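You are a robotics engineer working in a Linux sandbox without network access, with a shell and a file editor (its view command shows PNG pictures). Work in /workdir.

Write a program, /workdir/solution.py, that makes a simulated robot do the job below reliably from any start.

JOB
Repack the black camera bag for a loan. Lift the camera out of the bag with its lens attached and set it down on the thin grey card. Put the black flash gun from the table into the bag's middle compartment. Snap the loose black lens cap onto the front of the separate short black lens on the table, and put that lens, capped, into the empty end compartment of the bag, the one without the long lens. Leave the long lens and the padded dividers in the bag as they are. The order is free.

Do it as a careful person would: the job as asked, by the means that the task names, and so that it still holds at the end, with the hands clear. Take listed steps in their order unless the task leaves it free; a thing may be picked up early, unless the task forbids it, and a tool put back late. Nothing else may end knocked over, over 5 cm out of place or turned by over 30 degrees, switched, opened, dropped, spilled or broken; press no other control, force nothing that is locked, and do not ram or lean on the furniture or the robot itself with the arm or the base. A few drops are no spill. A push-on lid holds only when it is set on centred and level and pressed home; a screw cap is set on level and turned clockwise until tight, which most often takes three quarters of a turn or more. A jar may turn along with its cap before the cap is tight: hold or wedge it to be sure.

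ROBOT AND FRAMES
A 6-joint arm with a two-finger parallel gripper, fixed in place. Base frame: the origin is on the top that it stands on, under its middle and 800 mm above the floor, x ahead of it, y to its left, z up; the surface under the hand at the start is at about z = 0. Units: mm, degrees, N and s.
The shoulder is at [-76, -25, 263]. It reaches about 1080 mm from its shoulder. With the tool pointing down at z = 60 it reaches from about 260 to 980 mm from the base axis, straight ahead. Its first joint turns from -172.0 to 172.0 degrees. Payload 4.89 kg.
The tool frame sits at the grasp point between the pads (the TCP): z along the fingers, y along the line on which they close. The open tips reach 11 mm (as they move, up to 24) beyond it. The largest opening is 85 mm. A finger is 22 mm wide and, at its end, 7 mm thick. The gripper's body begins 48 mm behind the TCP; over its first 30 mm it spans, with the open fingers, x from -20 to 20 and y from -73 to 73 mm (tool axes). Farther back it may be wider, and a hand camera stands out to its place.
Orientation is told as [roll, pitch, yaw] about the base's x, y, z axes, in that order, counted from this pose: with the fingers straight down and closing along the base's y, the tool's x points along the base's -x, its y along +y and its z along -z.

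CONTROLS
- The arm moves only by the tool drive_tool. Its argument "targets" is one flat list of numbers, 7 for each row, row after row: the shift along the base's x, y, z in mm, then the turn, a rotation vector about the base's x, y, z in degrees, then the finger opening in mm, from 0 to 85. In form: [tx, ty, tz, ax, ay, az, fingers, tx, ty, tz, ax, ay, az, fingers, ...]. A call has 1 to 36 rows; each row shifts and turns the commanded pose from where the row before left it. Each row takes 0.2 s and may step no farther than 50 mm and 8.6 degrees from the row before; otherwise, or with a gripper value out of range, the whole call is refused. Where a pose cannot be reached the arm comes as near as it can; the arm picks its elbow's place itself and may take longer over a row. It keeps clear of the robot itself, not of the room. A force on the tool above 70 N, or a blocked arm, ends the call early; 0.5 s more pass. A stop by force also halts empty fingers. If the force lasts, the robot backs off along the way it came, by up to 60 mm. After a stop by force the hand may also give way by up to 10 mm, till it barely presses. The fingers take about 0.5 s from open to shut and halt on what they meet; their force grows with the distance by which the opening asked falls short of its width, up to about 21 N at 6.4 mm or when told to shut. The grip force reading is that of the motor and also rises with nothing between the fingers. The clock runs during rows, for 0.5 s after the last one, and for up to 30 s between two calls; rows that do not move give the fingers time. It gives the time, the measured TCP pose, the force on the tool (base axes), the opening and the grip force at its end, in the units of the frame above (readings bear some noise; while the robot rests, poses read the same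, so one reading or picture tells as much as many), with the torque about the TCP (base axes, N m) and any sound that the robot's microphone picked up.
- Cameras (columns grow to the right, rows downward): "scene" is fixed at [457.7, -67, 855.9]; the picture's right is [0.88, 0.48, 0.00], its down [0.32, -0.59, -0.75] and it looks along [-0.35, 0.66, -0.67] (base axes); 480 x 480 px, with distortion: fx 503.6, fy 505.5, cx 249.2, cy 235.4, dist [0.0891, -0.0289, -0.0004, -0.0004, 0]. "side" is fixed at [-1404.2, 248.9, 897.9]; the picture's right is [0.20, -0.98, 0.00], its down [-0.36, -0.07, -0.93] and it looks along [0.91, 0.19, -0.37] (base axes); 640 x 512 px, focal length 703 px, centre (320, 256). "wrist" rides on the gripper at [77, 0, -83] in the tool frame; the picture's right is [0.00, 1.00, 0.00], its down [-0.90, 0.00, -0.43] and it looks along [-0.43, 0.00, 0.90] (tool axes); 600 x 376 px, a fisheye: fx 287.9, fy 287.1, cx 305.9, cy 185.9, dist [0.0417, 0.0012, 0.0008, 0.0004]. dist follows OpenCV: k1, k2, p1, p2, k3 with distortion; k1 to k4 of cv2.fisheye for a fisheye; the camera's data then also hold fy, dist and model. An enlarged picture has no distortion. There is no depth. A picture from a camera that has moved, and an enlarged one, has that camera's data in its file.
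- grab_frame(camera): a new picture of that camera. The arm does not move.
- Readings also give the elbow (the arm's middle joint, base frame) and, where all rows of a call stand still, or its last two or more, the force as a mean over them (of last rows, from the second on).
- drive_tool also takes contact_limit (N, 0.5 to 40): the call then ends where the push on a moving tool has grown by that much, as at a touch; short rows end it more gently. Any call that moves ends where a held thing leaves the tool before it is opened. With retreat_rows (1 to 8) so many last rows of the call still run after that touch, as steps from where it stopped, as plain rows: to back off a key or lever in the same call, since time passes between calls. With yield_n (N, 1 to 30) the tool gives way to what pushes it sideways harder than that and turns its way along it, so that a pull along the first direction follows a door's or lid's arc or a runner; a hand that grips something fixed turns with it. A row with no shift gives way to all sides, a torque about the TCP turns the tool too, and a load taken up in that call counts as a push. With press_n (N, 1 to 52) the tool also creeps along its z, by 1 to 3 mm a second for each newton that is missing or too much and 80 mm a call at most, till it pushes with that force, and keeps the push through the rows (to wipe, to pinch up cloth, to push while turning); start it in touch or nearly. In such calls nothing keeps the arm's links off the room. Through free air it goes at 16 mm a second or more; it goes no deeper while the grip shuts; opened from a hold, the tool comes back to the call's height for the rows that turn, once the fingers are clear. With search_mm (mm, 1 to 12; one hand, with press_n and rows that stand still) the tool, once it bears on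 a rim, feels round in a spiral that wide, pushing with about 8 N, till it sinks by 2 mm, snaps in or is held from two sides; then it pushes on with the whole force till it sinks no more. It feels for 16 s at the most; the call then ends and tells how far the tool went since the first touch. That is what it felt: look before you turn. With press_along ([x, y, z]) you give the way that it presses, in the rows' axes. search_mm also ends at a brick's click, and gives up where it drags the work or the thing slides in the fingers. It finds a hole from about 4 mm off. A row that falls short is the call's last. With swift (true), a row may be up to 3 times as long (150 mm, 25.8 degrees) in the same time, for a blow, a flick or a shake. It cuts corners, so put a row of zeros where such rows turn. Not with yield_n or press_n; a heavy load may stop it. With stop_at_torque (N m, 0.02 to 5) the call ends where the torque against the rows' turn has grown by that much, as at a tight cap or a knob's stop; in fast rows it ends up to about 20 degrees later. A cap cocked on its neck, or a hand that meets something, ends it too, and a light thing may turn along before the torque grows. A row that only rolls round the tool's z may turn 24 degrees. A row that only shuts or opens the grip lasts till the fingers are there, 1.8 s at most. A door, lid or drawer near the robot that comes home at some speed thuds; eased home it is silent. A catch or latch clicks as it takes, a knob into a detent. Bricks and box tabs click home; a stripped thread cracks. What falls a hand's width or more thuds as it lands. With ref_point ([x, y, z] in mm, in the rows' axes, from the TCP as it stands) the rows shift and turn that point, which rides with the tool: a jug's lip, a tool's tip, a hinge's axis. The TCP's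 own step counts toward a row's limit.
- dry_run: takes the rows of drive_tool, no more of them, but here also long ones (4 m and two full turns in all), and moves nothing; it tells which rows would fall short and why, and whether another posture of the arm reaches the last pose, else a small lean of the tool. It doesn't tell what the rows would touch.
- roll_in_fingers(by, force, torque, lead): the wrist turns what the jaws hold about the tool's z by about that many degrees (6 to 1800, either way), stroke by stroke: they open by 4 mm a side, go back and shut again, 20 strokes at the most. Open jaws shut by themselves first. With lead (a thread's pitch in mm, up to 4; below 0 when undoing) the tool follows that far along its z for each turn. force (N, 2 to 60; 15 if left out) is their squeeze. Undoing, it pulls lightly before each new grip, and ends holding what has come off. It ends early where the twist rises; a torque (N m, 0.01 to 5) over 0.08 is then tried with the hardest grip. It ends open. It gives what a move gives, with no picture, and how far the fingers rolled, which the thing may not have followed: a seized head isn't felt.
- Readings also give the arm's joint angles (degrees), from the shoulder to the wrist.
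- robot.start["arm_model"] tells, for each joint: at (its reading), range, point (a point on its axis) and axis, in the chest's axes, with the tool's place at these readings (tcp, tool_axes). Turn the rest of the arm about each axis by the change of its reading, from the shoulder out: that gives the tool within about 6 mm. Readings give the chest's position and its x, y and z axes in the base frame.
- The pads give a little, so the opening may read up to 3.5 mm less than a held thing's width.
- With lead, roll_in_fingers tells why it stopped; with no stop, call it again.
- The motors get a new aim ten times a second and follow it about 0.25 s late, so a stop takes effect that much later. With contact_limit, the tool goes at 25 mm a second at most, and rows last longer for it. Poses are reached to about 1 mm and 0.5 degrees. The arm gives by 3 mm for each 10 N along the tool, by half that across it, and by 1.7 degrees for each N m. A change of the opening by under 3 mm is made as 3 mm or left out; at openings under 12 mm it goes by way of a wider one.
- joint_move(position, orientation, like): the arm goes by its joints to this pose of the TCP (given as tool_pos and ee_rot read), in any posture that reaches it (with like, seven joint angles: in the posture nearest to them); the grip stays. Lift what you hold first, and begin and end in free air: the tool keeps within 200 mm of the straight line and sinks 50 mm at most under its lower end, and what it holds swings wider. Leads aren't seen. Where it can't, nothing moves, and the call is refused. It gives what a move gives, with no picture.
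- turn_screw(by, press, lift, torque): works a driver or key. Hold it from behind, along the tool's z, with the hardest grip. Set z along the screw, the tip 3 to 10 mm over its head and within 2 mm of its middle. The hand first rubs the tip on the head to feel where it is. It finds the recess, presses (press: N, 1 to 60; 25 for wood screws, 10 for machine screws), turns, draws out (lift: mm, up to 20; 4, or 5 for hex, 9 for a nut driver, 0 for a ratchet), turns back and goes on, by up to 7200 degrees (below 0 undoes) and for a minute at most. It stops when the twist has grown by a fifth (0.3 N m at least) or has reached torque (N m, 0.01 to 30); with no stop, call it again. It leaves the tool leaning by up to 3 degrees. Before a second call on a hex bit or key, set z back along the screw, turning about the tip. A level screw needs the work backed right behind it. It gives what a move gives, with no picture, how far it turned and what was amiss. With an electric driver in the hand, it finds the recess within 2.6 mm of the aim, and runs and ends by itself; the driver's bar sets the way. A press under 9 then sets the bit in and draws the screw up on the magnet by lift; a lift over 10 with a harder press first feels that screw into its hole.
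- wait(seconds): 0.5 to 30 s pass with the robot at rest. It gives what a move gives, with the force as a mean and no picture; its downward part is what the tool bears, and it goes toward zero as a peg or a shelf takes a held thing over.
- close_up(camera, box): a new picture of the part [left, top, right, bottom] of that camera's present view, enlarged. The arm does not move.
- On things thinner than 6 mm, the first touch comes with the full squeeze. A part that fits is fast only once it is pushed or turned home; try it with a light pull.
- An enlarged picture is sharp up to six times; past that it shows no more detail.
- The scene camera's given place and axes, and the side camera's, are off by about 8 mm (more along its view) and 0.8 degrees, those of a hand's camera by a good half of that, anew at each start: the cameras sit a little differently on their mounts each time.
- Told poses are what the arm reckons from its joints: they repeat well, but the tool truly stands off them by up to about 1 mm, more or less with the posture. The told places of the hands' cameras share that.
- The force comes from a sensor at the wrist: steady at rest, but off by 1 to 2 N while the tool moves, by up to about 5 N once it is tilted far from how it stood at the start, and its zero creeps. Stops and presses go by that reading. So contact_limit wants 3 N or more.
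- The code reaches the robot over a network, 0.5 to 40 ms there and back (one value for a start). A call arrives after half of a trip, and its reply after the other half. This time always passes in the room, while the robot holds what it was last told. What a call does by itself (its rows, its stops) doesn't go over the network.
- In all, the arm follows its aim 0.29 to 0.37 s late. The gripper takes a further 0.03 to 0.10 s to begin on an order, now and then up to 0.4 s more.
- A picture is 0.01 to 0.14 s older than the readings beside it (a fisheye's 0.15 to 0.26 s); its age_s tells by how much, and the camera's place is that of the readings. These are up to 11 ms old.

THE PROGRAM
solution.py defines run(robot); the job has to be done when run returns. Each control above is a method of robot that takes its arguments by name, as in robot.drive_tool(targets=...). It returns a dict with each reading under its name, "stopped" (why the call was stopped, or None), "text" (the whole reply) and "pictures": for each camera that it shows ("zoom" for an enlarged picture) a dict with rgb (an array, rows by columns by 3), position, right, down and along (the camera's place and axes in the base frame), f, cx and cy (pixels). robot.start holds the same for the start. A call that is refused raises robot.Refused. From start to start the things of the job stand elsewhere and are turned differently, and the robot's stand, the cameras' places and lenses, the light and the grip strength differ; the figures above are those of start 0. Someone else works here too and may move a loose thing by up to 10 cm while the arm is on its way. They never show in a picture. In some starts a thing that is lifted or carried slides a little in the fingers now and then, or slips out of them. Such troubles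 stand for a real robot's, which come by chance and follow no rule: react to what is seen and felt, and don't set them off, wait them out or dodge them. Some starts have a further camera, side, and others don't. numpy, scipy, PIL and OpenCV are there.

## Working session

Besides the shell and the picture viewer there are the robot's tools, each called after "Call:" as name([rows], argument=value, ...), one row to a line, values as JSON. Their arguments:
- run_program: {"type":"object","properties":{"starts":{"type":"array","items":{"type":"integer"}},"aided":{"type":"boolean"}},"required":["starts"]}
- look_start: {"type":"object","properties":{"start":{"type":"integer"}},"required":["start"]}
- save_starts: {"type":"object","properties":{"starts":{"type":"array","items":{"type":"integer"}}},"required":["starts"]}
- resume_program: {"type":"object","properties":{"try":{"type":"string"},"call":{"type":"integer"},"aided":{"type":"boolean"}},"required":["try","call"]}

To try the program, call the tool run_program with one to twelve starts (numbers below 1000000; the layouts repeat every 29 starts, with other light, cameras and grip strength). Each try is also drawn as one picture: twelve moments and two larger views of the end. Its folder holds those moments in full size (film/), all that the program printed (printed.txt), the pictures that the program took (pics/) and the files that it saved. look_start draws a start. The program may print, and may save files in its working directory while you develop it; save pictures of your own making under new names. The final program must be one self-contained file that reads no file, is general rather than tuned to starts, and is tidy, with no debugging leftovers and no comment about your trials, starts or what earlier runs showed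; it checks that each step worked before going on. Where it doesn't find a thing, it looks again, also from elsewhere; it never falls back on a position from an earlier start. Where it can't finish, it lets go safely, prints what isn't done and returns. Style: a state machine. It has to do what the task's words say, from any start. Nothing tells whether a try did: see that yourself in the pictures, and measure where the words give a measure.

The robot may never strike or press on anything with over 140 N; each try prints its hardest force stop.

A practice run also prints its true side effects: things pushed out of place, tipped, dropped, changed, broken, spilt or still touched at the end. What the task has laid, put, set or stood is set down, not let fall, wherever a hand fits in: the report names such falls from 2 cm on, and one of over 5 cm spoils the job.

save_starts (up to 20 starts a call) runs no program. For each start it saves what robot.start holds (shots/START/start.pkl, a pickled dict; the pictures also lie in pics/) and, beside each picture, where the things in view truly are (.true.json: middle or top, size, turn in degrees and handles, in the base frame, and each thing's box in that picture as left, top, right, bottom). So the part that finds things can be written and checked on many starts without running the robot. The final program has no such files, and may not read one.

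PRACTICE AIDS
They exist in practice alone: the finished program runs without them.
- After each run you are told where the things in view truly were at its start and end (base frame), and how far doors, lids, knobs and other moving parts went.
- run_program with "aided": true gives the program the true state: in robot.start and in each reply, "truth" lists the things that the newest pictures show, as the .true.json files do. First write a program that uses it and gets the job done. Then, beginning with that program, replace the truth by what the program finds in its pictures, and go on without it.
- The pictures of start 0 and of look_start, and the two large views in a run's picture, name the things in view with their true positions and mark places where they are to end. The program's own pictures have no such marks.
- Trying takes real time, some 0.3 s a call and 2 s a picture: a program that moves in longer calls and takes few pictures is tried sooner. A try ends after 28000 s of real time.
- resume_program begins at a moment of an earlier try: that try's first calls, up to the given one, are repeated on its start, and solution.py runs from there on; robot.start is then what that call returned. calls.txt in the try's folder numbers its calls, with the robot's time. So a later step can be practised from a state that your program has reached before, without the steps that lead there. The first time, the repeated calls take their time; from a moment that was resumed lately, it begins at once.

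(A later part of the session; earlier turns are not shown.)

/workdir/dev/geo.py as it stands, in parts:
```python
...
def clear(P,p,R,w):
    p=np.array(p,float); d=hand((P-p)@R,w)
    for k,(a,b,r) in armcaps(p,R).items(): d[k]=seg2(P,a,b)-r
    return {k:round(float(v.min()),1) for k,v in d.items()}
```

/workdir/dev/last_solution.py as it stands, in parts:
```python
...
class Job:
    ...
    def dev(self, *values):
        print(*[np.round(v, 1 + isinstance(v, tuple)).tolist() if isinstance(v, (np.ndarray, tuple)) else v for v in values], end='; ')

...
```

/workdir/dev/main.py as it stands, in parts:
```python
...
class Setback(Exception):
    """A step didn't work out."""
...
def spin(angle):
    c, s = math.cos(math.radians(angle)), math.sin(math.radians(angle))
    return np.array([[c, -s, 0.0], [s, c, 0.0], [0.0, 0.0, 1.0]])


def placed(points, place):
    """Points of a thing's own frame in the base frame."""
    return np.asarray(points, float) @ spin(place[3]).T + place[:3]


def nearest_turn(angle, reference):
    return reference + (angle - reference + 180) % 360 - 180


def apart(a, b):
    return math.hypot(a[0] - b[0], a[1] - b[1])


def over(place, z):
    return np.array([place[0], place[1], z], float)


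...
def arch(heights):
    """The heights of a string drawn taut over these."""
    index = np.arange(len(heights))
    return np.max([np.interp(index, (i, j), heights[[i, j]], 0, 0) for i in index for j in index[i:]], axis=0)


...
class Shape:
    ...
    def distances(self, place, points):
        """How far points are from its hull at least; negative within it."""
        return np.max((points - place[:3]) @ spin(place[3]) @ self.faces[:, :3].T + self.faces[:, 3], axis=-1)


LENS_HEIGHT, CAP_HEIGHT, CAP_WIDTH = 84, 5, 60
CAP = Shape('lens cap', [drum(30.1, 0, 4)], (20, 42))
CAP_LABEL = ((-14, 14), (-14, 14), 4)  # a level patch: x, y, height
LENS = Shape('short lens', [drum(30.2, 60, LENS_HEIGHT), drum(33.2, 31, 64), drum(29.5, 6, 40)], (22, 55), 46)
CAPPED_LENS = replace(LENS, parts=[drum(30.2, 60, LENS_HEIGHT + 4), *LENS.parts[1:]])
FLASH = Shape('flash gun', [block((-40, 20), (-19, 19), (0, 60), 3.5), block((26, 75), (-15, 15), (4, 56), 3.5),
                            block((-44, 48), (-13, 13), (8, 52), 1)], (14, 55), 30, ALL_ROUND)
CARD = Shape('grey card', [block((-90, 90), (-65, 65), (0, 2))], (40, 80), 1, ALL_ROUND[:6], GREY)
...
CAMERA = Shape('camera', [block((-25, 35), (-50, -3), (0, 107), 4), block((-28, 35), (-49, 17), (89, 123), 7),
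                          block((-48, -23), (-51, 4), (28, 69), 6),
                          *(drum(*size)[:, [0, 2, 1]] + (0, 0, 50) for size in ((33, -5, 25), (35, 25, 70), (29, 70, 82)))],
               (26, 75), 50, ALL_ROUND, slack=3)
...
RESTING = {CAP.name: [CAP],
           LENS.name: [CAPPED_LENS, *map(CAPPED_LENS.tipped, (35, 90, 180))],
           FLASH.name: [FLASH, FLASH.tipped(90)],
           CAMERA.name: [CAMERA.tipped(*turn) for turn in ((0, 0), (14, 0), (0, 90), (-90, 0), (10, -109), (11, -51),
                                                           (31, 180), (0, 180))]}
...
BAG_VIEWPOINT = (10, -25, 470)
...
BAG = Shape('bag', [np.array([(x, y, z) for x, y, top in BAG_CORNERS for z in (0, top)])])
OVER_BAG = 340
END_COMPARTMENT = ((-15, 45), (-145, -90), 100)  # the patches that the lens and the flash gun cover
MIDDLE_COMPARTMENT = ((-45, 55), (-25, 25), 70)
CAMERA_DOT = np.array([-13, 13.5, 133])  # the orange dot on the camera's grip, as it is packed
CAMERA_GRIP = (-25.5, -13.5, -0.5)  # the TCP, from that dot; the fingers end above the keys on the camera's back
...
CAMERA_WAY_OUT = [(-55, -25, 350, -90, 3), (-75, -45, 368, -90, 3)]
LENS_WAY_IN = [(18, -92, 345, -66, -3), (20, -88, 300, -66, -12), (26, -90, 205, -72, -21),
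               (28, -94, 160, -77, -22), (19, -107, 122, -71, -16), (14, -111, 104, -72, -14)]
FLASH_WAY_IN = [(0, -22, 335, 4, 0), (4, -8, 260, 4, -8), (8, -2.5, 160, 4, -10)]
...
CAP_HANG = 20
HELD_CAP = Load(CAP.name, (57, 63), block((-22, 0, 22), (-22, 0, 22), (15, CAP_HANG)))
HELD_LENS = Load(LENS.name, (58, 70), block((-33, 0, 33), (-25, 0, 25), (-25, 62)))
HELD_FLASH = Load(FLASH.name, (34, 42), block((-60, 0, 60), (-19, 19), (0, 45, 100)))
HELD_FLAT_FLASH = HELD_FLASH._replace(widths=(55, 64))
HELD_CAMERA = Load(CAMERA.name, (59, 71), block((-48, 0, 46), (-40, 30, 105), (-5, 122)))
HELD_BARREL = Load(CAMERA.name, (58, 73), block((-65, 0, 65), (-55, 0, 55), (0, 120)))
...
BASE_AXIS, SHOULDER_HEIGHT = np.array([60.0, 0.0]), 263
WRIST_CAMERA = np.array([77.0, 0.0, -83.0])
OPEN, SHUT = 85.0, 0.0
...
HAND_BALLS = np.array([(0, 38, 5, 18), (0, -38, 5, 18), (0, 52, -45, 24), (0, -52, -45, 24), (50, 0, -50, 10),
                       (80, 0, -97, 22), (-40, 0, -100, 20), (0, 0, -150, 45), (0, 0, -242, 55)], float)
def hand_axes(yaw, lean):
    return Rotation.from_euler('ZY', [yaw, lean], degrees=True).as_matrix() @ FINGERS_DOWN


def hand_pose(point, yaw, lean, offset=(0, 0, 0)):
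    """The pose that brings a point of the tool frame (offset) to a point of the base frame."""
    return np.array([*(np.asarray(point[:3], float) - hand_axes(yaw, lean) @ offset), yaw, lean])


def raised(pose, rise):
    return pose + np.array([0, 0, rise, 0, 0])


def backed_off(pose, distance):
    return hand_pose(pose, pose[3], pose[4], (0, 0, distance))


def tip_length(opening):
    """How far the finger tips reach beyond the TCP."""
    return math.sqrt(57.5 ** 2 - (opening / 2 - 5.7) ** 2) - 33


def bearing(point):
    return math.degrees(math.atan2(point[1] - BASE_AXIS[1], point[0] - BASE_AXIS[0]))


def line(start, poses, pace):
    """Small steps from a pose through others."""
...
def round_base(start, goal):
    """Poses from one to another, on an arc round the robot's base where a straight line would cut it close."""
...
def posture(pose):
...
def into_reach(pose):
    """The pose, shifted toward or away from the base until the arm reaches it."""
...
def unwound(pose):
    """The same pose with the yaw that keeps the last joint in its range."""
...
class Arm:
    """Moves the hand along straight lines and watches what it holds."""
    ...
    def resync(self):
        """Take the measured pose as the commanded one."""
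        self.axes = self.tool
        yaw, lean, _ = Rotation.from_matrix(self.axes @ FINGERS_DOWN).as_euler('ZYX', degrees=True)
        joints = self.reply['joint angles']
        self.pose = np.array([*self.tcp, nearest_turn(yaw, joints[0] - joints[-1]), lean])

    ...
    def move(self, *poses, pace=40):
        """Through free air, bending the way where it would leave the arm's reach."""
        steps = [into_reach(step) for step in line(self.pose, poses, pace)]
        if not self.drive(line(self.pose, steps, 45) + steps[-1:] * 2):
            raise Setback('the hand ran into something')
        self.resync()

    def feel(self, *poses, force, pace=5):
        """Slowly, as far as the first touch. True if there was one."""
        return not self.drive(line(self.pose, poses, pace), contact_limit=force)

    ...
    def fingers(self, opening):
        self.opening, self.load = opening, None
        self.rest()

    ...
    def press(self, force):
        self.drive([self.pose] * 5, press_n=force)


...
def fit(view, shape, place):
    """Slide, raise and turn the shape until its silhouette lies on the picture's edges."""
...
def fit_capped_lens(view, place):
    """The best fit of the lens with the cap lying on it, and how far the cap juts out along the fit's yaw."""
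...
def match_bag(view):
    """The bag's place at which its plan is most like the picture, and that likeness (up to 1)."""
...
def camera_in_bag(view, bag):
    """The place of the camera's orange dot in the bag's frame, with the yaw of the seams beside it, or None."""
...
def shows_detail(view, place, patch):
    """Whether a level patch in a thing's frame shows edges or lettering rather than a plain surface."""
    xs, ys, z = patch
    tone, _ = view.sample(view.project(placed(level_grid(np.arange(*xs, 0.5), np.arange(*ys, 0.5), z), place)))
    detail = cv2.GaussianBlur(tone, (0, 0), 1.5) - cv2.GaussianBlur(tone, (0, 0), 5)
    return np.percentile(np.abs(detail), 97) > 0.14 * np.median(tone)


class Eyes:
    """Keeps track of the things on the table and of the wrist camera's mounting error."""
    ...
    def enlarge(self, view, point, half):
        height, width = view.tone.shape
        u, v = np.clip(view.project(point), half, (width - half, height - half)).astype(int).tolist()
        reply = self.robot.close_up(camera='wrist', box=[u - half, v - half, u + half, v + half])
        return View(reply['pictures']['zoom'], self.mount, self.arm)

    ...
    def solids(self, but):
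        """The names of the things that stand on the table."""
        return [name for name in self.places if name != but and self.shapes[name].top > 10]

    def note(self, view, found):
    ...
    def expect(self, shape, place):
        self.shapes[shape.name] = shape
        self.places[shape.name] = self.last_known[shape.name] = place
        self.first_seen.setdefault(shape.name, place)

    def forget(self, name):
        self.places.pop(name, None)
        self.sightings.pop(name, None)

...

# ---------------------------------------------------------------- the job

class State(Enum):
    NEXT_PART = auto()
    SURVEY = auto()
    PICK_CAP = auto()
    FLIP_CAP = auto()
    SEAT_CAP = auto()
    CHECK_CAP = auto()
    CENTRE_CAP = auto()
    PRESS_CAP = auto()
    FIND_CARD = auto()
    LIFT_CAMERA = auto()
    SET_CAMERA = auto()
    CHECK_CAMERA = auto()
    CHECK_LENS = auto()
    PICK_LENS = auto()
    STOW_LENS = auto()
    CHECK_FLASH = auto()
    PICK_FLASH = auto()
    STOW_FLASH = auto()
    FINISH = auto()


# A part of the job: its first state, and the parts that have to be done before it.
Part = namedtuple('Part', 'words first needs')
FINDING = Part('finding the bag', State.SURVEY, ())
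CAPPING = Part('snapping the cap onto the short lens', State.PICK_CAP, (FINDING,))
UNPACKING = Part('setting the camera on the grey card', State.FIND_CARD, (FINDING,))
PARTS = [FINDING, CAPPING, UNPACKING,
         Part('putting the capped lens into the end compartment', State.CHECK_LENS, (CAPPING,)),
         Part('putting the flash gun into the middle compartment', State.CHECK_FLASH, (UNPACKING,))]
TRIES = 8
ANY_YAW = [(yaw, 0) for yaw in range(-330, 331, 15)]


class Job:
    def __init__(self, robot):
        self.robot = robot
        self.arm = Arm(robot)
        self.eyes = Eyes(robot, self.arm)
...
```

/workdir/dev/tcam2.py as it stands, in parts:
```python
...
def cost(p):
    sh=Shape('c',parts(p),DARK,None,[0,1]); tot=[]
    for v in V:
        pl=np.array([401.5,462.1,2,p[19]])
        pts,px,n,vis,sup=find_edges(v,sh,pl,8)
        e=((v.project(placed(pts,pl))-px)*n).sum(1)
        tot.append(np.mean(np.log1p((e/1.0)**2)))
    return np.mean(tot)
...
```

```bash
cd /workdir && python3 - <<'E'
s=open('dev/main.py').read()
i=s.index('# ---------------------------------------------------------------- the job')
s=s[:i]+'''# ---------------------------------------------------------------- the job

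class State(Enum):
    NEXT_PART = auto()
    SURVEY = auto()
    FIND_CAP = auto()
    PICK_CAP = auto()
    FLIP_CAP = auto()
    SEAT_CAP = auto()
    CHECK_CAP = auto()
    CENTRE_CAP = auto()
    PRESS_CAP = auto()
    FIND_LENS = auto()
    STAND_LENS = auto()
    PICK_LENS = auto()
    STOW_LENS = auto()
    FIND_CAMERA = auto()
    RIGHT_CAMERA = auto()
    LIFT_CAMERA = auto()
    PICK_CAMERA = auto()
    SET_CAMERA = auto()
    CHECK_CAMERA = auto()
    FIND_FLASH = auto()
    TURN_FLASH = auto()
    PICK_FLASH = auto()
    STOW_FLASH = auto()
    FINISH = auto()


# A part of the job: its first state, and the parts that have to be done before it.
Part = namedtuple('Part', 'words first needs')
FINDING = Part('finding the bag', State.SURVEY, ())
CAPPING = Part('snapping the cap onto the short lens', State.FIND_CAP, (FINDING,))
UNPACKING = Part('setting the camera on the grey card', State.FIND_CAMERA, (FINDING,))
PARTS = [FINDING, CAPPING,
         Part('putting the capped lens into the end compartment', State.FIND_LENS, (CAPPING,)),
         UNPACKING,
         Part('putting the flash gun into the middle compartment', State.FIND_FLASH, (UNPACKING,))]
TRIES = 9

# Options for working at a thing; the last entry of each is its own cost.
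ANY_YAW = [(yaw, 0) for yaw in range(-330, 331, 15)]
EITHER_WAY = [(0, 0), (180, 0)]
FLASH_LEANS = [(33, 0), (28, 30), (23, 60)]


class Job:
    def __init__(self, robot):
        self.robot = robot
        self.arm = Arm(robot)
        self.eyes = Eyes(robot, self.arm)
        self.bag = None
        self.part = None
        self.done = set()
        self.setbacks = dict.fromkeys(PARTS, 0)
        self.way_up = []  # how the hand gets clear from where it is
        self.way_back = []  # how it takes its load back
        self.cap_top = None
        self.overhang = 0
        self.camera_dot = None
        self.camera_righted = False
        self.camera_hold = None  # the camera's shape, the hand's turn from it and lean, its foot in the tool frame

    # -- getting about

    def in_bag(self, *poses):
        """Poses of the bag's frame in the base frame."""
        return [unwound([*placed(pose[:3], self.bag), pose[3] + self.bag[3], pose[4]]) for pose in poses]

    def room(self, pose, names=()):
        """How far the hand and its load stay from the bag and from the named things at a pose."""
        balls = HAND_BALLS
        if self.arm.load:
            balls = np.vstack([balls, np.pad(self.arm.load.points, ((0, 0), (0, 1)))])
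        balls = np.column_stack([balls[:, :3] @ hand_axes(pose[3], pose[4]).T + pose[:3], balls[:, 3]])
        balls = np.vstack([balls, posture(pose).balls])
        things = [(BAG, self.bag), *((self.eyes.shapes[name], self.eyes.places[name]) for name in names)]
        return min(np.min(shape.distances(place, balls[:, :3]) - balls[:, 3]) for shape, place in things)

    def rising(self):
        """What is left of the way up that the present step has laid out."""
        above = [pose for pose in self.way_up if pose[2] > self.arm.pose[2] + 3]
        self.way_up = []
        return above

    def withdraw(self):
        above = self.rising()
        if above:
            self.arm.move(*above, pace=20)

    def travel(self, goal):
        """Up, across and down, no higher than the things on the way call for."""
        load = self.arm.load
        *first, start = self.arm.pose, *self.rising()
        way = np.array([start, *line(start, round_base(start, goal)[1:], 24)])
        ceiling = max(OVER_BAG, start[2], goal[2])
        tallest = max([LENS_HEIGHT, *(self.eyes.shapes[name].top for name in self.eyes.solids(None))])
        way[:, 2] = tallest + 35 + (load.points[:, 2].max() if load else 24)
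        if self.bag is None:
            way[:, 2] = ceiling
        elif apart(start, goal) > 40 or abs(start[3] - goal[3]) > 10:
            margin = min([30, *(room - 3 for room in map(self.room, (start, goal)) if room > 12)])
            for pose in way:
                while pose[2] < ceiling and self.room(pose) < margin:
                    pose[2] = min(ceiling, pose[2] + 10)
        way[[0, -1], 2] = np.maximum(way[[0, -1], 2], (start[2], goal[2]))
        way[:, 2] = arch(way[:, 2])
        bends = np.abs(np.diff(way, 2, axis=0)).max(1) > 1e-6
        poses = np.array([*first, start, *way[np.r_[True, bends, True]], goal])
        self.arm.move(*poses[1:][np.abs(np.diff(poses, axis=0)).max(1) > 1e-6], goal)

    def look_down(self, point, turn, lean=10):
        """Bring the wrist camera to a point, with the hand turned so far from the arm's heading."""
        self.travel(into_reach(hand_pose(point, bearing(point) + turn, lean, WRIST_CAMERA)))

    def look_over(self, place, *wanted):
        """A picture from well above a place, with the hand turned as it is."""
        self.travel(into_reach(unwound(hand_pose(over(place, 450), self.arm.pose[3], 15, WRIST_CAMERA))))
        self.eyes.look(*wanted)

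    # -- finding things

    def sweep(self, heading):
        """Pictures from high over the table, first at this bearing and then farther and farther from it."""
        for offset, radius, turn in ((0, 660, -90), (-25, 660, -90), (25, 660, -90), (0, 520, 90), (-12, 800, -150),
                                     (-55, 640, -90), (55, 640, -90), (-90, 640, -90), (90, 640, -90)):
            angle = np.clip(heading + offset, -145, 160)
            self.look_down((*(BASE_AXIS + radius * spin(angle)[:2, 0]), 600), turn)
            yield self.eyes.look()

    def glance(self, name):
        """Look for a thing where it last was, unless its place is known. True if it is on the table."""
        if name not in self.eyes.places and name in self.eyes.last_known:
            self.look_over(self.eyes.last_known[name])
        return name in self.eyes.places

    def search(self, name):
        """Look for a thing from high up and from several sides. True once it is seen."""
        return name in self.eyes.places or any(name in self.eyes.places for _ in self.sweep(bearing(self.bag) + 8))

    def locate(self, name):
        """The shape in which a thing rests on the table, and its place."""
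        if name not in self.eyes.places and self.arm.load:
            raise Setback(f'the {name} has to be looked for with an empty hand')
        if not (self.glance(name) or self.search(name)):
            self.setbacks[self.part] += 3
            raise Setback(f'the {name} is nowhere to be seen')
        return self.eyes.shapes[name], self.eyes.places[name]

    def best(self, name, place, stations, options, least_room=-15):
        """Of the options for working at a thing, the one with the most room and the least turning, or None.

        stations(place, option) gives the poses to look from and to work at.
        """
        others = [other for other in self.eyes.places if other not in (name, CARD.name)]
        merits = {}
        for option in options:
            poses = stations(place, option)
            if all(map(reachable, poses)):
                room = min(self.room(pose, others) for pose in poses)
                if room > least_room:
                    merits[option] = min(room, 35) - 0.03 * abs(poses[0][3] - self.arm.pose[3]) - option[-1]
        return max(merits, key=merits.get, default=None)

    def choose(self, name, *terms, **demands):
        option = self.best(name, *terms, **demands)
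        if option is None:
            raise Setback(f'the hand has no room to work at the {name}')
        return option

    def approach(self, name, stations, options, **demands):
        """Go to look at a thing from close by. Returns the option that was chosen."""
        pitch = self.locate(name)[0].pitch
        for _ in range(4):
            shape, guess = self.locate(name)
            if shape.pitch % 180 != pitch % 180:
                break
            option = self.choose(name, guess, stations, options, **demands)
            self.travel(stations(guess, option)[0])
            self.eyes.look(name)
            place = self.eyes.places.get(name)
            if (place is not None and self.eyes.shapes[name] is shape and apart(place, guess) < 12
                    and abs(nearest_turn(2 * (place[3] - guess[3]), 0)) < 20):
                return option
        raise Setback(f'the {name} was not as it had been seen')

    def confirm(self, name):
        """A last look at a thing that the hand is about to touch."""
        before = self.eyes.places[name]
        self.eyes.look(name)
        place = self.eyes.places.get(name)
        if place is None or apart(place, before) > 6:
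            raise Setback(f'the {name} is no longer under the hand')
        return place

    def measure_bag(self, lead):
        """Look into the bag from its viewpoint. Returns that view, or None if no bag is there."""
        for _ in range(4):
            point = placed(BAG_VIEWPOINT, lead)
            self.look_down(point, -145, 25)
            view = self.eyes.look()
            lead, likeness = match_bag(view)
            if likeness < 0.55:
                return None
            if apart(placed(BAG_VIEWPOINT, lead), point) < 8:
                self.bag = lead
                return view if likeness > 0.7 else None
        return None

    def find_bag(self, heading):
        view = None if self.bag is None else self.measure_bag(self.bag)
        if view is not None:
            return view
        for high in self.sweep(heading):
            lead, likeness = match_bag(high)
            view = self.measure_bag(lead) if likeness > 0.52 else None
            if view is not None:
                return view
        raise Setback('the bag is nowhere to be seen')

    def look_into_bag(self, point, half):
        """An enlarged picture round a point of the bag's frame."""
        return self.eyes.enlarge(self.find_bag(bearing(self.bag)), placed(point, self.bag), half)

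    def is_stowed(self, name, compartment):
        """True if a thing left the hand over the bag, isn't seen outside it, and its compartment is now filled."""
        if name not in self.eyes.last_known or BAG.distances(self.bag, over(self.eyes.last_known[name], 1)) > 30:
            return False
        view = self.look_into_bag((*np.mean(compartment[:2], axis=1), compartment[2]), 100)
        return name not in self.eyes.places and shows_detail(view, self.bag, compartment)

    # -- handling things

    def take(self, load, grip, way_up):
        """Lower the open fingers round a thing, grip it and lift it a little."""
        self.way_up = way_up
        if self.arm.feel(grip, force=5) and self.arm.tcp[2] > grip[2] + 5:
            raise Setback(f'the fingers met something beside the {load.name}')
        self.arm.grip(load)
        self.eyes.forget(load.name)
        self.eyes.sought[load.name] = RESTING[load.name]
        self.way_back = [*way_up[::-1], raised(grip, -10)]
        width = self.arm.gap
        self.arm.move(raised(grip, 30), pace=10)
        if abs(self.arm.gap - width) > 3:
            raise Setback(f'the {load.name} slid in the fingers')

    def fetch(self, load, opening, stations, options, **demands):
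        """Pick a thing up from the table. Returns the option that was chosen.

        The stations are the poses to look from, to look again from and to grip at.
        """
        option = self.approach(load.name, stations, options, **demands)
        look, near, _ = stations(self.eyes.places[load.name], option)
        self.arm.fingers(opening)
        self.way_up = [near, look]
        self.arm.move(near)
        grip = stations(self.confirm(load.name), option)[2]
        self.take(load, grip, [raised(grip, 70)])
        return option

    def lower(self, rest, opening, force=4, play=15):
        """Lower the load until it bears, within so much of the expected height, and let it go."""
        self.arm.move(raised(rest, play))
        if not self.arm.feel(raised(rest, -15), force=force, pace=3):
            raise Setback(f'the {self.arm.load.name} did not meet the table')
        self.dev('down', self.arm.tcp - rest[:3])
        self.eyes.last_known[self.arm.load.name] = over(rest, 0)
        self.arm.fingers(opening)
        self.withdraw()

    def set_aside(self, stations, opening):
        """Set the load down where it was or where a small thing once stood, whichever leaves the hand most room.

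        The stations are a pose high over a place, one nearer to it, the one at rest and any that will be needed later.
        """
        name = self.arm.load.name
        here = self.eyes.last_known[name]
        spots = [here, *(place for other, place in self.eyes.first_seen.items() if other in (CAP.name, LENS.name, name))]
        options = [(*spot[:2], 0, yaw, apart(spot, here) / 30) for spot in spots for yaw, _ in ANY_YAW]
        option = self.choose(name, None, lambda _, place: stations(np.array(place[:4])), options, least_room=0)
        high, near, rest, *_ = stations(np.array(option[:4]))
        self.travel(high)
        self.way_up = [near, high]
        self.arm.move(near)
        self.lower(rest, opening)

    def feel_table(self, grip, opening):
        """Lower the open fingers to the table. Returns the grip at the height at which they clear it as they shut."""
        if not self.arm.feel(raised(grip, 2), raised(grip, -12), force=3, pace=2):
            raise Setback('the fingers did not find the table')
        growth = (tip_length(opening) - tip_length(self.arm.gap)) * math.cos(math.radians(grip[4]))
        return raised(grip, self.arm.tcp[2] + growth + 1.2 - grip[2])

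    def touch_cap(self):
        """Bring the shut fingers down on the cap where it lies on the lens."""
        self.way_up = [raised(self.cap_top, 38)]
        self.arm.fingers(SHUT)
        self.arm.move(raised(self.cap_top, 12))
        if not self.arm.feel(raised(self.cap_top, -4), force=3, pace=2):
            raise Setback('the lens cap is not on the lens')

    def let_go(self):
        """Set a held thing down where it came from, and get the hand clear."""
        if self.arm.load:
            if apart(self.arm.pose, self.way_back[-1]) > 15:
                self.withdraw()
                self.travel(self.way_back[0])
            self.way_up = self.way_back[::-1]
            self.arm.feel(*(pose for pose in self.way_back if pose[2] < self.arm.pose[2]), force=5)
        if self.arm.opening == SHUT and self.arm.gap > 5:
            self.arm.fingers(min(OPEN, self.arm.gap + 10))
        self.withdraw()
        self.arm.fingers(OPEN)

    # -- the states

    def next_part(self):
        for part in PARTS:
            if part not in self.done and self.setbacks[part] < TRIES and self.done.issuperset(part.needs):
                self.part = part
                return part.first
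        return State.FINISH

    def part_done(self, *names):
        """The named things needn't be looked for any more."""
        for name in names:
            del self.eyes.sought[name]
        self.done.add(self.part)
        return State.NEXT_PART

    def survey(self):
        scene = self.robot.start['pictures']['scene']
        origin, along = np.array(scene['position']), np.array(scene['along'])
        self.find_bag(bearing(origin - along * origin[2] / along[2]) - 15)
        small = [name for name in (CAP.name, LENS.name) if self.search(name)]
        if small:
            middle = np.mean([self.eyes.places[name] for name in small], axis=0)
            for turn in (-110, 70):
                self.look_down(over(middle, 440), turn)
                self.eyes.look()
        return self.part_done()

    def find_cap(self):
        known = self.eyes.last_known
        if not self.glance(CAP.name) and CAP.name in known and apart(known[CAP.name], self.locate(LENS.name)[1]) < 60:
            del known[CAP.name]
            return State.CHECK_CAP
        return State.PICK_CAP

    def pick_cap(self):
        def stations(place, option):
            return (hand_pose(over(place, 205), option[0], 0, WRIST_CAMERA - (10, 0, 0)),
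                    hand_pose(over(place, 1), option[0], 0, (0, 0, tip_length(CAP_WIDTH))))

        self.eyes.shapes[LENS.name] = LENS
        self.arm.fingers(72)
        option = self.approach(CAP.name, stations, ANY_YAW)
        if not shows_detail(self.eyes.last, self.eyes.places[CAP.name], CAP_LABEL):
            return State.FLIP_CAP
        grip = stations(self.eyes.places[CAP.name], option)[1]
        self.way_up = [raised(grip, 100)]
        self.arm.move(raised(grip, 100), raised(grip, 85))
        if self.arm.feel(raised(grip, 5), force=5):
            raise Setback('the fingers met something beside the lens cap')
        self.arm.rest()
        grip = stations(self.confirm(CAP.name), option)[1]
        self.take(HELD_CAP, self.feel_table(grip, CAP_WIDTH), self.way_up)
        return State.SEAT_CAP

    def flip_cap(self):
        """Take the cap with the hand leaning far one way, and stand it on its rim leaning the other way."""
        def leaning(place, yaw, z, lean):
            pose = hand_pose(over(place, z), yaw, lean, (-10, 0, tip_length(CAP_WIDTH) - 1.5))
            return hand_pose(over(place, 160), yaw, 0), raised(pose, 90), pose

        def stations(place, option):
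            return leaning(place, option[0], 2.5, 60)

        self.setbacks[self.part] += 1
        option = self.approach(CAP.name, stations, ANY_YAW, least_room=0)
        upright, above, grip = stations(self.eyes.places[CAP.name], option)
        self.way_up = [above, upright]
        self.arm.move(above)
        if self.arm.feel(raised(grip, 6), force=5):
            raise Setback('the fingers met something beside the lens cap')
        self.arm.rest()
        grip = stations(self.confirm(CAP.name), option)[2]
        self.take(HELD_CAP, self.feel_table(grip, CAP_WIDTH), self.way_up)
        self.set_aside(lambda place: leaning(place, place[3], 30, -47), 76)
        return State.NEXT_PART

    def seat_cap(self):
        def stations(place, option):
            return (hand_pose(over(place, LENS_HEIGHT + 150), option[0], 0, WRIST_CAMERA - (10, 0, 0)),
                    hand_pose(over(place, LENS_HEIGHT + CAP_HANG), option[0], 0))

        option = self.approach(LENS.name, stations, ANY_YAW)
        tcp, tool = self.arm.tcp, self.arm.tool
        cap = fit(self.eyes.last, CAP, [*(tcp + tool @ (0, 0, CAP_HANG)), 0])
        offset = (cap.place[:3] - tcp) @ tool
        self.dev('in hand', offset, cap[3:])
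        if cap.support < 0.5 or abs(offset[2] - CAP_HANG) > 5:
            raise Setback('the lens cap is askew in the fingers')
        seat = hand_pose(over(self.eyes.places[LENS.name], LENS_HEIGHT), option[0], 0, offset)
        self.way_up = [raised(seat, 45)]
        self.arm.move(raised(seat, 25), raised(seat, 7))
        if not self.arm.feel(raised(seat, -5), force=3, pace=1.5):
            raise Setback('the lens cap did not meet the lens')
        self.arm.fingers(76)
        self.withdraw()
        return State.CHECK_CAP

    def check_cap(self):
        """Look at the lens from close above: the cap may lie on it truly, jut out over it, or have fallen off."""
        def stations(place, option):
            top = hand_pose(over(place, LENS_HEIGHT + CAP_HEIGHT), option[0], 0, (0, 0, tip_length(SHUT)))
            return raised(top, 38), top

        guess = self.locate(LENS.name)[1]
        self.eyes.shapes[LENS.name] = CAPPED_LENS
        option = self.choose(LENS.name, guess, stations, ANY_YAW)
        self.travel(stations(guess, option)[0])
        view = self.eyes.look()
        lens, self.overhang = fit_capped_lens(view, guess)
        self.dev('overhang', self.overhang, (lens.support,))
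        if CAP.name in self.eyes.places or lens.support < 0.6:
            raise Setback('the lens cap is not seen on the lens')
        self.eyes.note(view, lens._replace(shape=CAPPED_LENS))
        self.cap_top = stations(self.eyes.places[LENS.name], option)[1]
        self.touch_cap()
        return State.CENTRE_CAP if self.overhang > 3 else State.PRESS_CAP

    def centre_cap(self):
        """The cap is as wide as the barrel: closing the fingers on both, two ways, lines them up."""
        def stations(place, option):
            top = np.array([*self.cap_top[:3], option[0], 0])
            return raised(top, 38), raised(top, -22)

        self.withdraw()
        self.arm.fingers(OPEN)
        lens = self.eyes.last_known[LENS.name]
        aside = np.r_[np.clip(self.overhang - 7, 0, 10) * spin(lens[3])[:, 0], 0, 0]
        self.overhang = 0
        for turn, shift in ((90, aside), (0, 0)):
            options = [(nearest_turn(lens[3], 0) + turn + 180 * half, 0) for half in range(-3, 3)]
            above, beside = stations(lens, self.choose(LENS.name, lens, stations, options))
            self.way_up = [above]
            self.arm.move(above + shift, raised(beside, 25) + shift)
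            if self.arm.feel(beside + shift, beside, force=4, pace=3):
                raise Setback('the fingers met something beside the short lens')
            self.arm.fingers(SHUT)
            self.arm.fingers(OPEN)
            self.withdraw()
        self.cap_top[3] = above[3]
        self.touch_cap()
        return State.PRESS_CAP

    def press_cap(self):
        for force in (12, 24, 36, 50):
            if 'snap' not in self.arm.heard:
                self.arm.press(force)
        self.arm.resync()
        self.withdraw()
        self.arm.fingers(OPEN)
        if 'snap' not in self.arm.heard:
            raise Setback('the lens cap did not snap on')
        self.eyes.forget(CAP.name)
        self.eyes.sought[LENS.name] = [CAPPED_LENS]
        return self.part_done(CAP.name)

    def find_lens(self):
        if self.is_stowed(LENS.name, END_COMPARTMENT):
            return self.part_done(LENS.name)
        return State.STAND_LENS if self.locate(LENS.name)[0].pitch % 180 else State.PICK_LENS

    def stand_lens(self):
        """Take a toppled lens with the hand leaning one way, and set it on end leaning the other way."""
        def leaning(place, yaw, z, lean):
            pose = hand_pose(over(place, z), yaw, lean, (0, 0, 10))
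            return unwound(hand_pose(over(place, 190), yaw, 0)), unwound(raised(pose, 70)), unwound(pose)

        def stations(place, option):
            return leaning(place, place[3] + option[0], shape.middle, 5 + option[1] / 2)

        self.setbacks[self.part] += 1
        shape = self.eyes.shapes[LENS.name]
        options = [(90 * side, side * tilt, 25 * (tilt < 0))
                   for side in (1, -1) for tilt in (shape.pitch, shape.pitch - 180) if abs(tilt) <= 90]
        tilt = self.fetch(HELD_LENS, OPEN, stations, options, least_room=-5)[1]
        self.set_aside(lambda place: leaning(place, place[3], LENS.middle, 5 - tilt / 2), OPEN)
        return State.NEXT_PART

    def pick_lens(self):
        def stations(place, option):
            grip = hand_pose(over(place, 38), option[0], LENS_WAY_IN[-1][4], (0, 0, 19))
            return raised(grip, 113), raised(grip, 60), grip

        self.fetch(HELD_LENS, OPEN, stations, ANY_YAW)
        return State.STOW_LENS

    def stow_lens(self):
        way = self.in_bag(*LENS_WAY_IN)
        self.travel(way[0])
        self.way_up = way[::-1]
        if self.arm.feel(*way[1:], force=14):
            if self.arm.tcp[2] > way[-1][2] + 16:
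                raise Setback('the short lens was held up on its way into the bag')
        elif not self.arm.feel(raised(way[-1], -52), force=6, pace=2.5):
            raise Setback('the short lens did not meet the floor of the bag')
        self.dev('lens down', self.arm.tcp - way[-1][:3])
        self.arm.fingers(75)
        self.eyes.last_known[LENS.name] = self.arm.tcp
        self.arm.move(*(pose for pose in way[:2:-1] if pose[2] > self.arm.pose[2]), pace=6)
        self.withdraw()
        self.arm.fingers(OPEN)
        return State.FIND_LENS

    def camera_is_on_card(self):
        camera, card = self.eyes.places.get(CAMERA.name), self.eyes.places.get(CARD.name)
        return camera is not None and card is not None and CARD.distances(card, over(camera, -99) + (0, 0, 100)) < 0 \\
            and np.all(np.abs((camera - card)[:3] @ spin(card[3])) < (45, 25, 1))

    def find_camera(self):
        """First the card; then the camera, in the bag or else on the table."""
        def stations(place, option):
            return [hand_pose(over(place, 400), option[0], 15, WRIST_CAMERA)]

        self.approach(CARD.name, stations, ANY_YAW)
        if CAMERA.name not in self.eyes.places:
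            self.camera_dot = camera_in_bag(self.look_into_bag(CAMERA_DOT, 70), self.bag)
            self.dev('dot', self.camera_dot, 'bag', self.bag)
            if self.camera_dot is not None:
                tipped = self.camera_dot[0] > CAMERA_DOT[0] + 12 and not self.camera_righted
                return State.RIGHT_CAMERA if tipped else State.LIFT_CAMERA
            self.eyes.sought[CAMERA.name] = RESTING[CAMERA.name]
            self.locate(CAMERA.name)
        return State.CHECK_CAMERA if self.camera_is_on_card() else State.PICK_CAMERA

    def at_camera(self, *points):
        """Poses of the hand square to the camera in the bag, from its orange dot."""
        return self.in_bag(*((*placed(point, self.camera_dot), self.camera_dot[3] - 90, 0) for point in points))

    def right_camera(self):
        """A camera that has tipped onto its lens stands up when its grip is pushed back."""
        above, before, back = self.at_camera((24, -13.5, 150), (24, -13.5, 2), (-18, -13.5, 2))
        self.arm.fingers(SHUT)
        self.way_up = [above]
        self.arm.move(raised(above, 50), raised(before, 50))
        if self.arm.feel(before, force=4):
            raise Setback('the fingers met something beside the camera')
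        self.arm.feel(back, force=5, pace=3)
        self.arm.move(before, pace=4)
        self.withdraw()
        self.arm.fingers(OPEN)
        self.camera_righted = True
        return State.FIND_CAMERA

    def lift_camera(self):
        grip, = self.at_camera(CAMERA_GRIP)
        clear, *way = self.in_bag((-40, self.camera_dot[1] + CAMERA_GRIP[1], 265, self.camera_dot[3] - 90, 0),
                                  *CAMERA_WAY_OUT)
        self.camera_righted = False
        self.camera_hold = RESTING[CAMERA.name][0], 0, 0, (0, 15, 121)
        self.arm.fingers(77)
        self.way_up = [clear, *way]
        self.arm.move(raised(grip, 135), raised(grip, 40))
        self.take(HELD_CAMERA, grip, [raised(grip, 60), clear, *way])
        self.arm.move(raised(grip, 60), clear, pace=20)
        return State.SET_CAMERA

    def pick_camera(self):
        """Take the camera from the table by its lens, with the hand leaning away from its body."""
        def stations(place, option):
            shape = self.eyes.shapes[CAMERA.name]
            barrel = placed(Rotation.from_euler('x', -shape.pitch, degrees=True).apply((0, 40, 0)), place)
            lean = max(shape.pitch + 8, 0) * (1 if option[0] else -1)
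            grip = unwound(hand_pose(barrel + (0, 0, shape.middle), place[3] - 90 + option[0], lean, (0, 0, 10)))
            return hand_pose(over(place, 270), grip[3], 0), backed_off(grip, 75), grip

        option = self.fetch(HELD_BARREL, OPEN, stations, EITHER_WAY)
        place = self.eyes.last_known[CAMERA.name]
        grip = stations(place, option)[2]
        self.camera_hold = (self.eyes.shapes[CAMERA.name], grip[3] - place[3], grip[4],
                            (place[:3] - grip[:3]) @ hand_axes(*grip[3:]))
        return State.SET_CAMERA

    def set_camera(self):
        def stations(place, option):
            yaw = nearest_turn(place[3] + option[0] + turn, bearing(place) - 10)
            rest = hand_pose(over(place, 2), yaw, lean, foot)
            return raised(rest, play + 8), rest

        shape, turn, lean, foot = self.camera_hold
        options = [(side + skew, abs(skew) / 4) for side in (90, 270) for skew in range(-75, 91, 15)]
        if self.arm.load is HELD_CAMERA:
            play = 22
            option = self.approach(CARD.name, stations, options)
        else:
            play = 90
            option = self.choose(CARD.name, self.eyes.last_known[CARD.name], stations, options)
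            self.travel(stations(self.eyes.last_known[CARD.name], option)[0])
        card = self.eyes.last_known[CARD.name]
        rest = stations(card, option)[1]
        self.way_up = [backed_off(rest, 120)]
        self.lower(rest, OPEN, 6, play)
        self.eyes.expect(shape, np.array([*card[:3], rest[3] - turn]))
        return State.CHECK_CAMERA

    def check_camera(self):
        self.look_over(self.eyes.places[CAMERA.name], CAMERA.name, CARD.name)
        self.dev('camera', self.eyes.places.get(CAMERA.name), self.eyes.places.get(CARD.name))
        if not self.camera_is_on_card():
            raise Setback('the camera is not seen on the card')
        return self.part_done(CAMERA.name, CARD.name)

    def flash_stations(self, place, option):
        """The hand leans over the foot of the flash gun, so that its head will hang down."""
        lean = option[0]
        flat = self.eyes.shapes[FLASH.name].pitch
        tips = (-22, 0, 14) if flat else (0.45 * lean - 15, 0, 57.5 - 0.5 * lean)
        grip = unwound(hand_pose(placed(tips, place), place[3] + 180, lean, (0, 0, 19 if flat else 23)))
        return backed_off(grip, 110), backed_off(grip, 45 if flat else 35), grip

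    def flash_hold(self):
        """The load, and the opening that goes round it."""
        return (HELD_FLAT_FLASH, 80) if self.eyes.shapes[FLASH.name].pitch else (HELD_FLASH, 62)

    def find_flash(self):
        if self.is_stowed(FLASH.name, MIDDLE_COMPARTMENT):
            return self.part_done(FLASH.name)
        place = self.locate(FLASH.name)[1]
        handy = self.best(FLASH.name, place, self.flash_stations, FLASH_LEANS, least_room=0)
        return State.PICK_FLASH if handy else State.TURN_FLASH

    def turn_flash(self):
        """Lay the flash gun where and as the hand can take it for the bag."""
        def stations(place, option):
            tips = placed((6, 0, 0.5 * self.eyes.shapes[FLASH.name].top), place)
            grip = unwound(hand_pose(tips, place[3] + option[0], 0, (0, 0, 21)))
            return raised(grip, 130), raised(grip, 55), grip

        self.setbacks[self.part] += 1
        load, opening = self.flash_hold()
        option = self.fetch(load, opening, stations, EITHER_WAY)
        self.set_aside(lambda place: (*stations(place, option), *self.flash_stations(place, FLASH_LEANS[0])), opening)
        return State.NEXT_PART

    def pick_flash(self):
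        self.fetch(*self.flash_hold(), self.flash_stations, FLASH_LEANS, least_room=-5)
        return State.STOW_FLASH

    def stow_flash(self):
        way = self.in_bag(*FLASH_WAY_IN)
        self.travel(way[0])
        self.way_up = way[::-1]
        if self.arm.feel(*way[1:], force=10):
            raise Setback('the flash gun was held up on its way into the bag')
        if not self.arm.feel(raised(way[-1], -60), force=4, pace=2.5):
            raise Setback('the flash gun did not meet the floor of the bag')
        self.dev('flash down', self.arm.tcp - way[-1][:3])
        self.arm.fingers(self.arm.gap + 6)
        self.eyes.last_known[FLASH.name] = self.arm.tcp
        self.way_up = [backed_off(self.arm.pose, 45), *way[1::-1]]
        self.withdraw()
        self.arm.fingers(OPEN)
        return State.FIND_FLASH

    def recover(self, state):
        """Get clear after a setback in a state. Returns the state to go on with."""
        self.setbacks[self.part] += 1
        for _ in range(3):
            try:
                self.arm.resync()
                self.let_go()
                break
            except (Setback, self.robot.Refused) as trouble:
                print(f'While letting go: {trouble}')
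        if self.arm.lost:
            self.eyes.last_known.update([self.arm.lost])
            self.arm.lost = None
        if state in (State.CENTRE_CAP, State.PRESS_CAP):
            self.eyes.last_known[CAP.name] = self.cap_top
        return State.CENTRE_CAP if state is State.PRESS_CAP and self.setbacks[CAPPING] < TRIES else State.NEXT_PART

    def run(self):
        state = State.NEXT_PART
        while state is not State.FINISH:
            try:
                state = getattr(self, state.name.lower())()
            except (Setback, self.robot.Refused) as trouble:
                print(f'Setback in {state.name}: {trouble}')
                state = self.recover(state)
        undone = [part.words for part in PARTS if part not in self.done]
        print('Not done: ' + '; '.join(undone) if undone else 'The bag is repacked.')


def run(robot):
    Job(robot).run()
'''
s=s.replace('''        return camera is not None and card is not None and CARD.distances(card, over(camera, -99) + (0, 0, 100)) < 0 \\
            and np.all(np.abs((camera - card)[:3] @ spin(card[3])) < (45, 25, 1))
''','''        if camera is None or card is None:
            return False
        along, across, _ = np.abs((camera - card)[:3] @ spin(card[3]))
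        return along < 55 and across < 35
''')
open('dev/main.py','w').write(s)
E
cat dev/replay.py; python3 -c "
import sys; sys.path.insert(0,'dev'); import main"
```

```text
from tg import *
import time
N={'lens cap':'fifty-five millimetre lens cap','short lens':'fixed telephoto lens','flash gun':'flash gun','grey card':'grey card'}
W={'pick_cap':CAP,'seat_cap':LENS,'press_cap':LENS,'pick_lens':LENS,'set_camera':CARD,'pick_flash':FLASH}
LOADS={x.name:x for x in (HELD_CAP,HELD_LENS,HELD_FLASH,HELD_CAMERA)}
def replay(d,upto=99,verbose=False):
    L=pickle.load(open(d+'/log.pkl','rb')); arm=NS(); cur={}
    E=Eyes(NS(grab_frame=lambda camera: {'pictures':{'wrist':cur['l']['pic']}}),arm); out=[]; t0=time.time()
    for i,l in enumerate(L[:upto]):
        if l['pic']['rgb'].shape[0]!=376: continue
        cur['l']=l; arm.gap,arm.load,arm.tool,arm.tcp=l['opening'],LOADS.get(l['load']),l['rot'],l['pos']
        tag=l['tag'].split()[1]
        if l['load']: E.forget(l['load'])
        if tag=='press_cap': E.shapes[LENS.name]=CAPPED_LENS
        if tag=='check_flash': E.forget(LENS.name)
        w=W.get(tag) if l['pos'][2]<300 else None
        before={k:v for k,v in E.places.items()}
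        v=E.look(w and w.name)
        for k,p in E.places.items():
            if before.get(k) is p: continue
            t=l['truth'].get(N[k])
            if t is None: continue
            e=apart(p,t['centre'])
            if w and k==w.name: out.append(f'{k[0]}{e:.1f}')
            elif e>12: out.append(f'FALSE({i},{k},{p[:2].round()},{t["centre"]})')
        if w and w.name not in E.places: out.append(f'MISS({i},{w.name})')
        if w is CAP and CAP.name in E.places and l['pos'][2]>100: out.append('up' if shows_detail(v,E.places[CAP.name],CAP_LABEL) else 'DOWN')
        if tag=='press_cap': f,o=fit_capped_lens(v,E.last_known[LENS.name]); out.append(f'[{o} {f.support:.2f}]')
        if tag=='seat_cap' and 'm' not in cur: cur['m']=E.mount.round(1).tolist()
    print(d[5:],cur.get('m'),' '.join(out),f'{time.time()-t0:.0f}s')
if __name__=='__main__':
    for d in sorted(sum((glob.glob('runs/'+a) for a in sys.argv[1:]),[])): replay(d,32)
```

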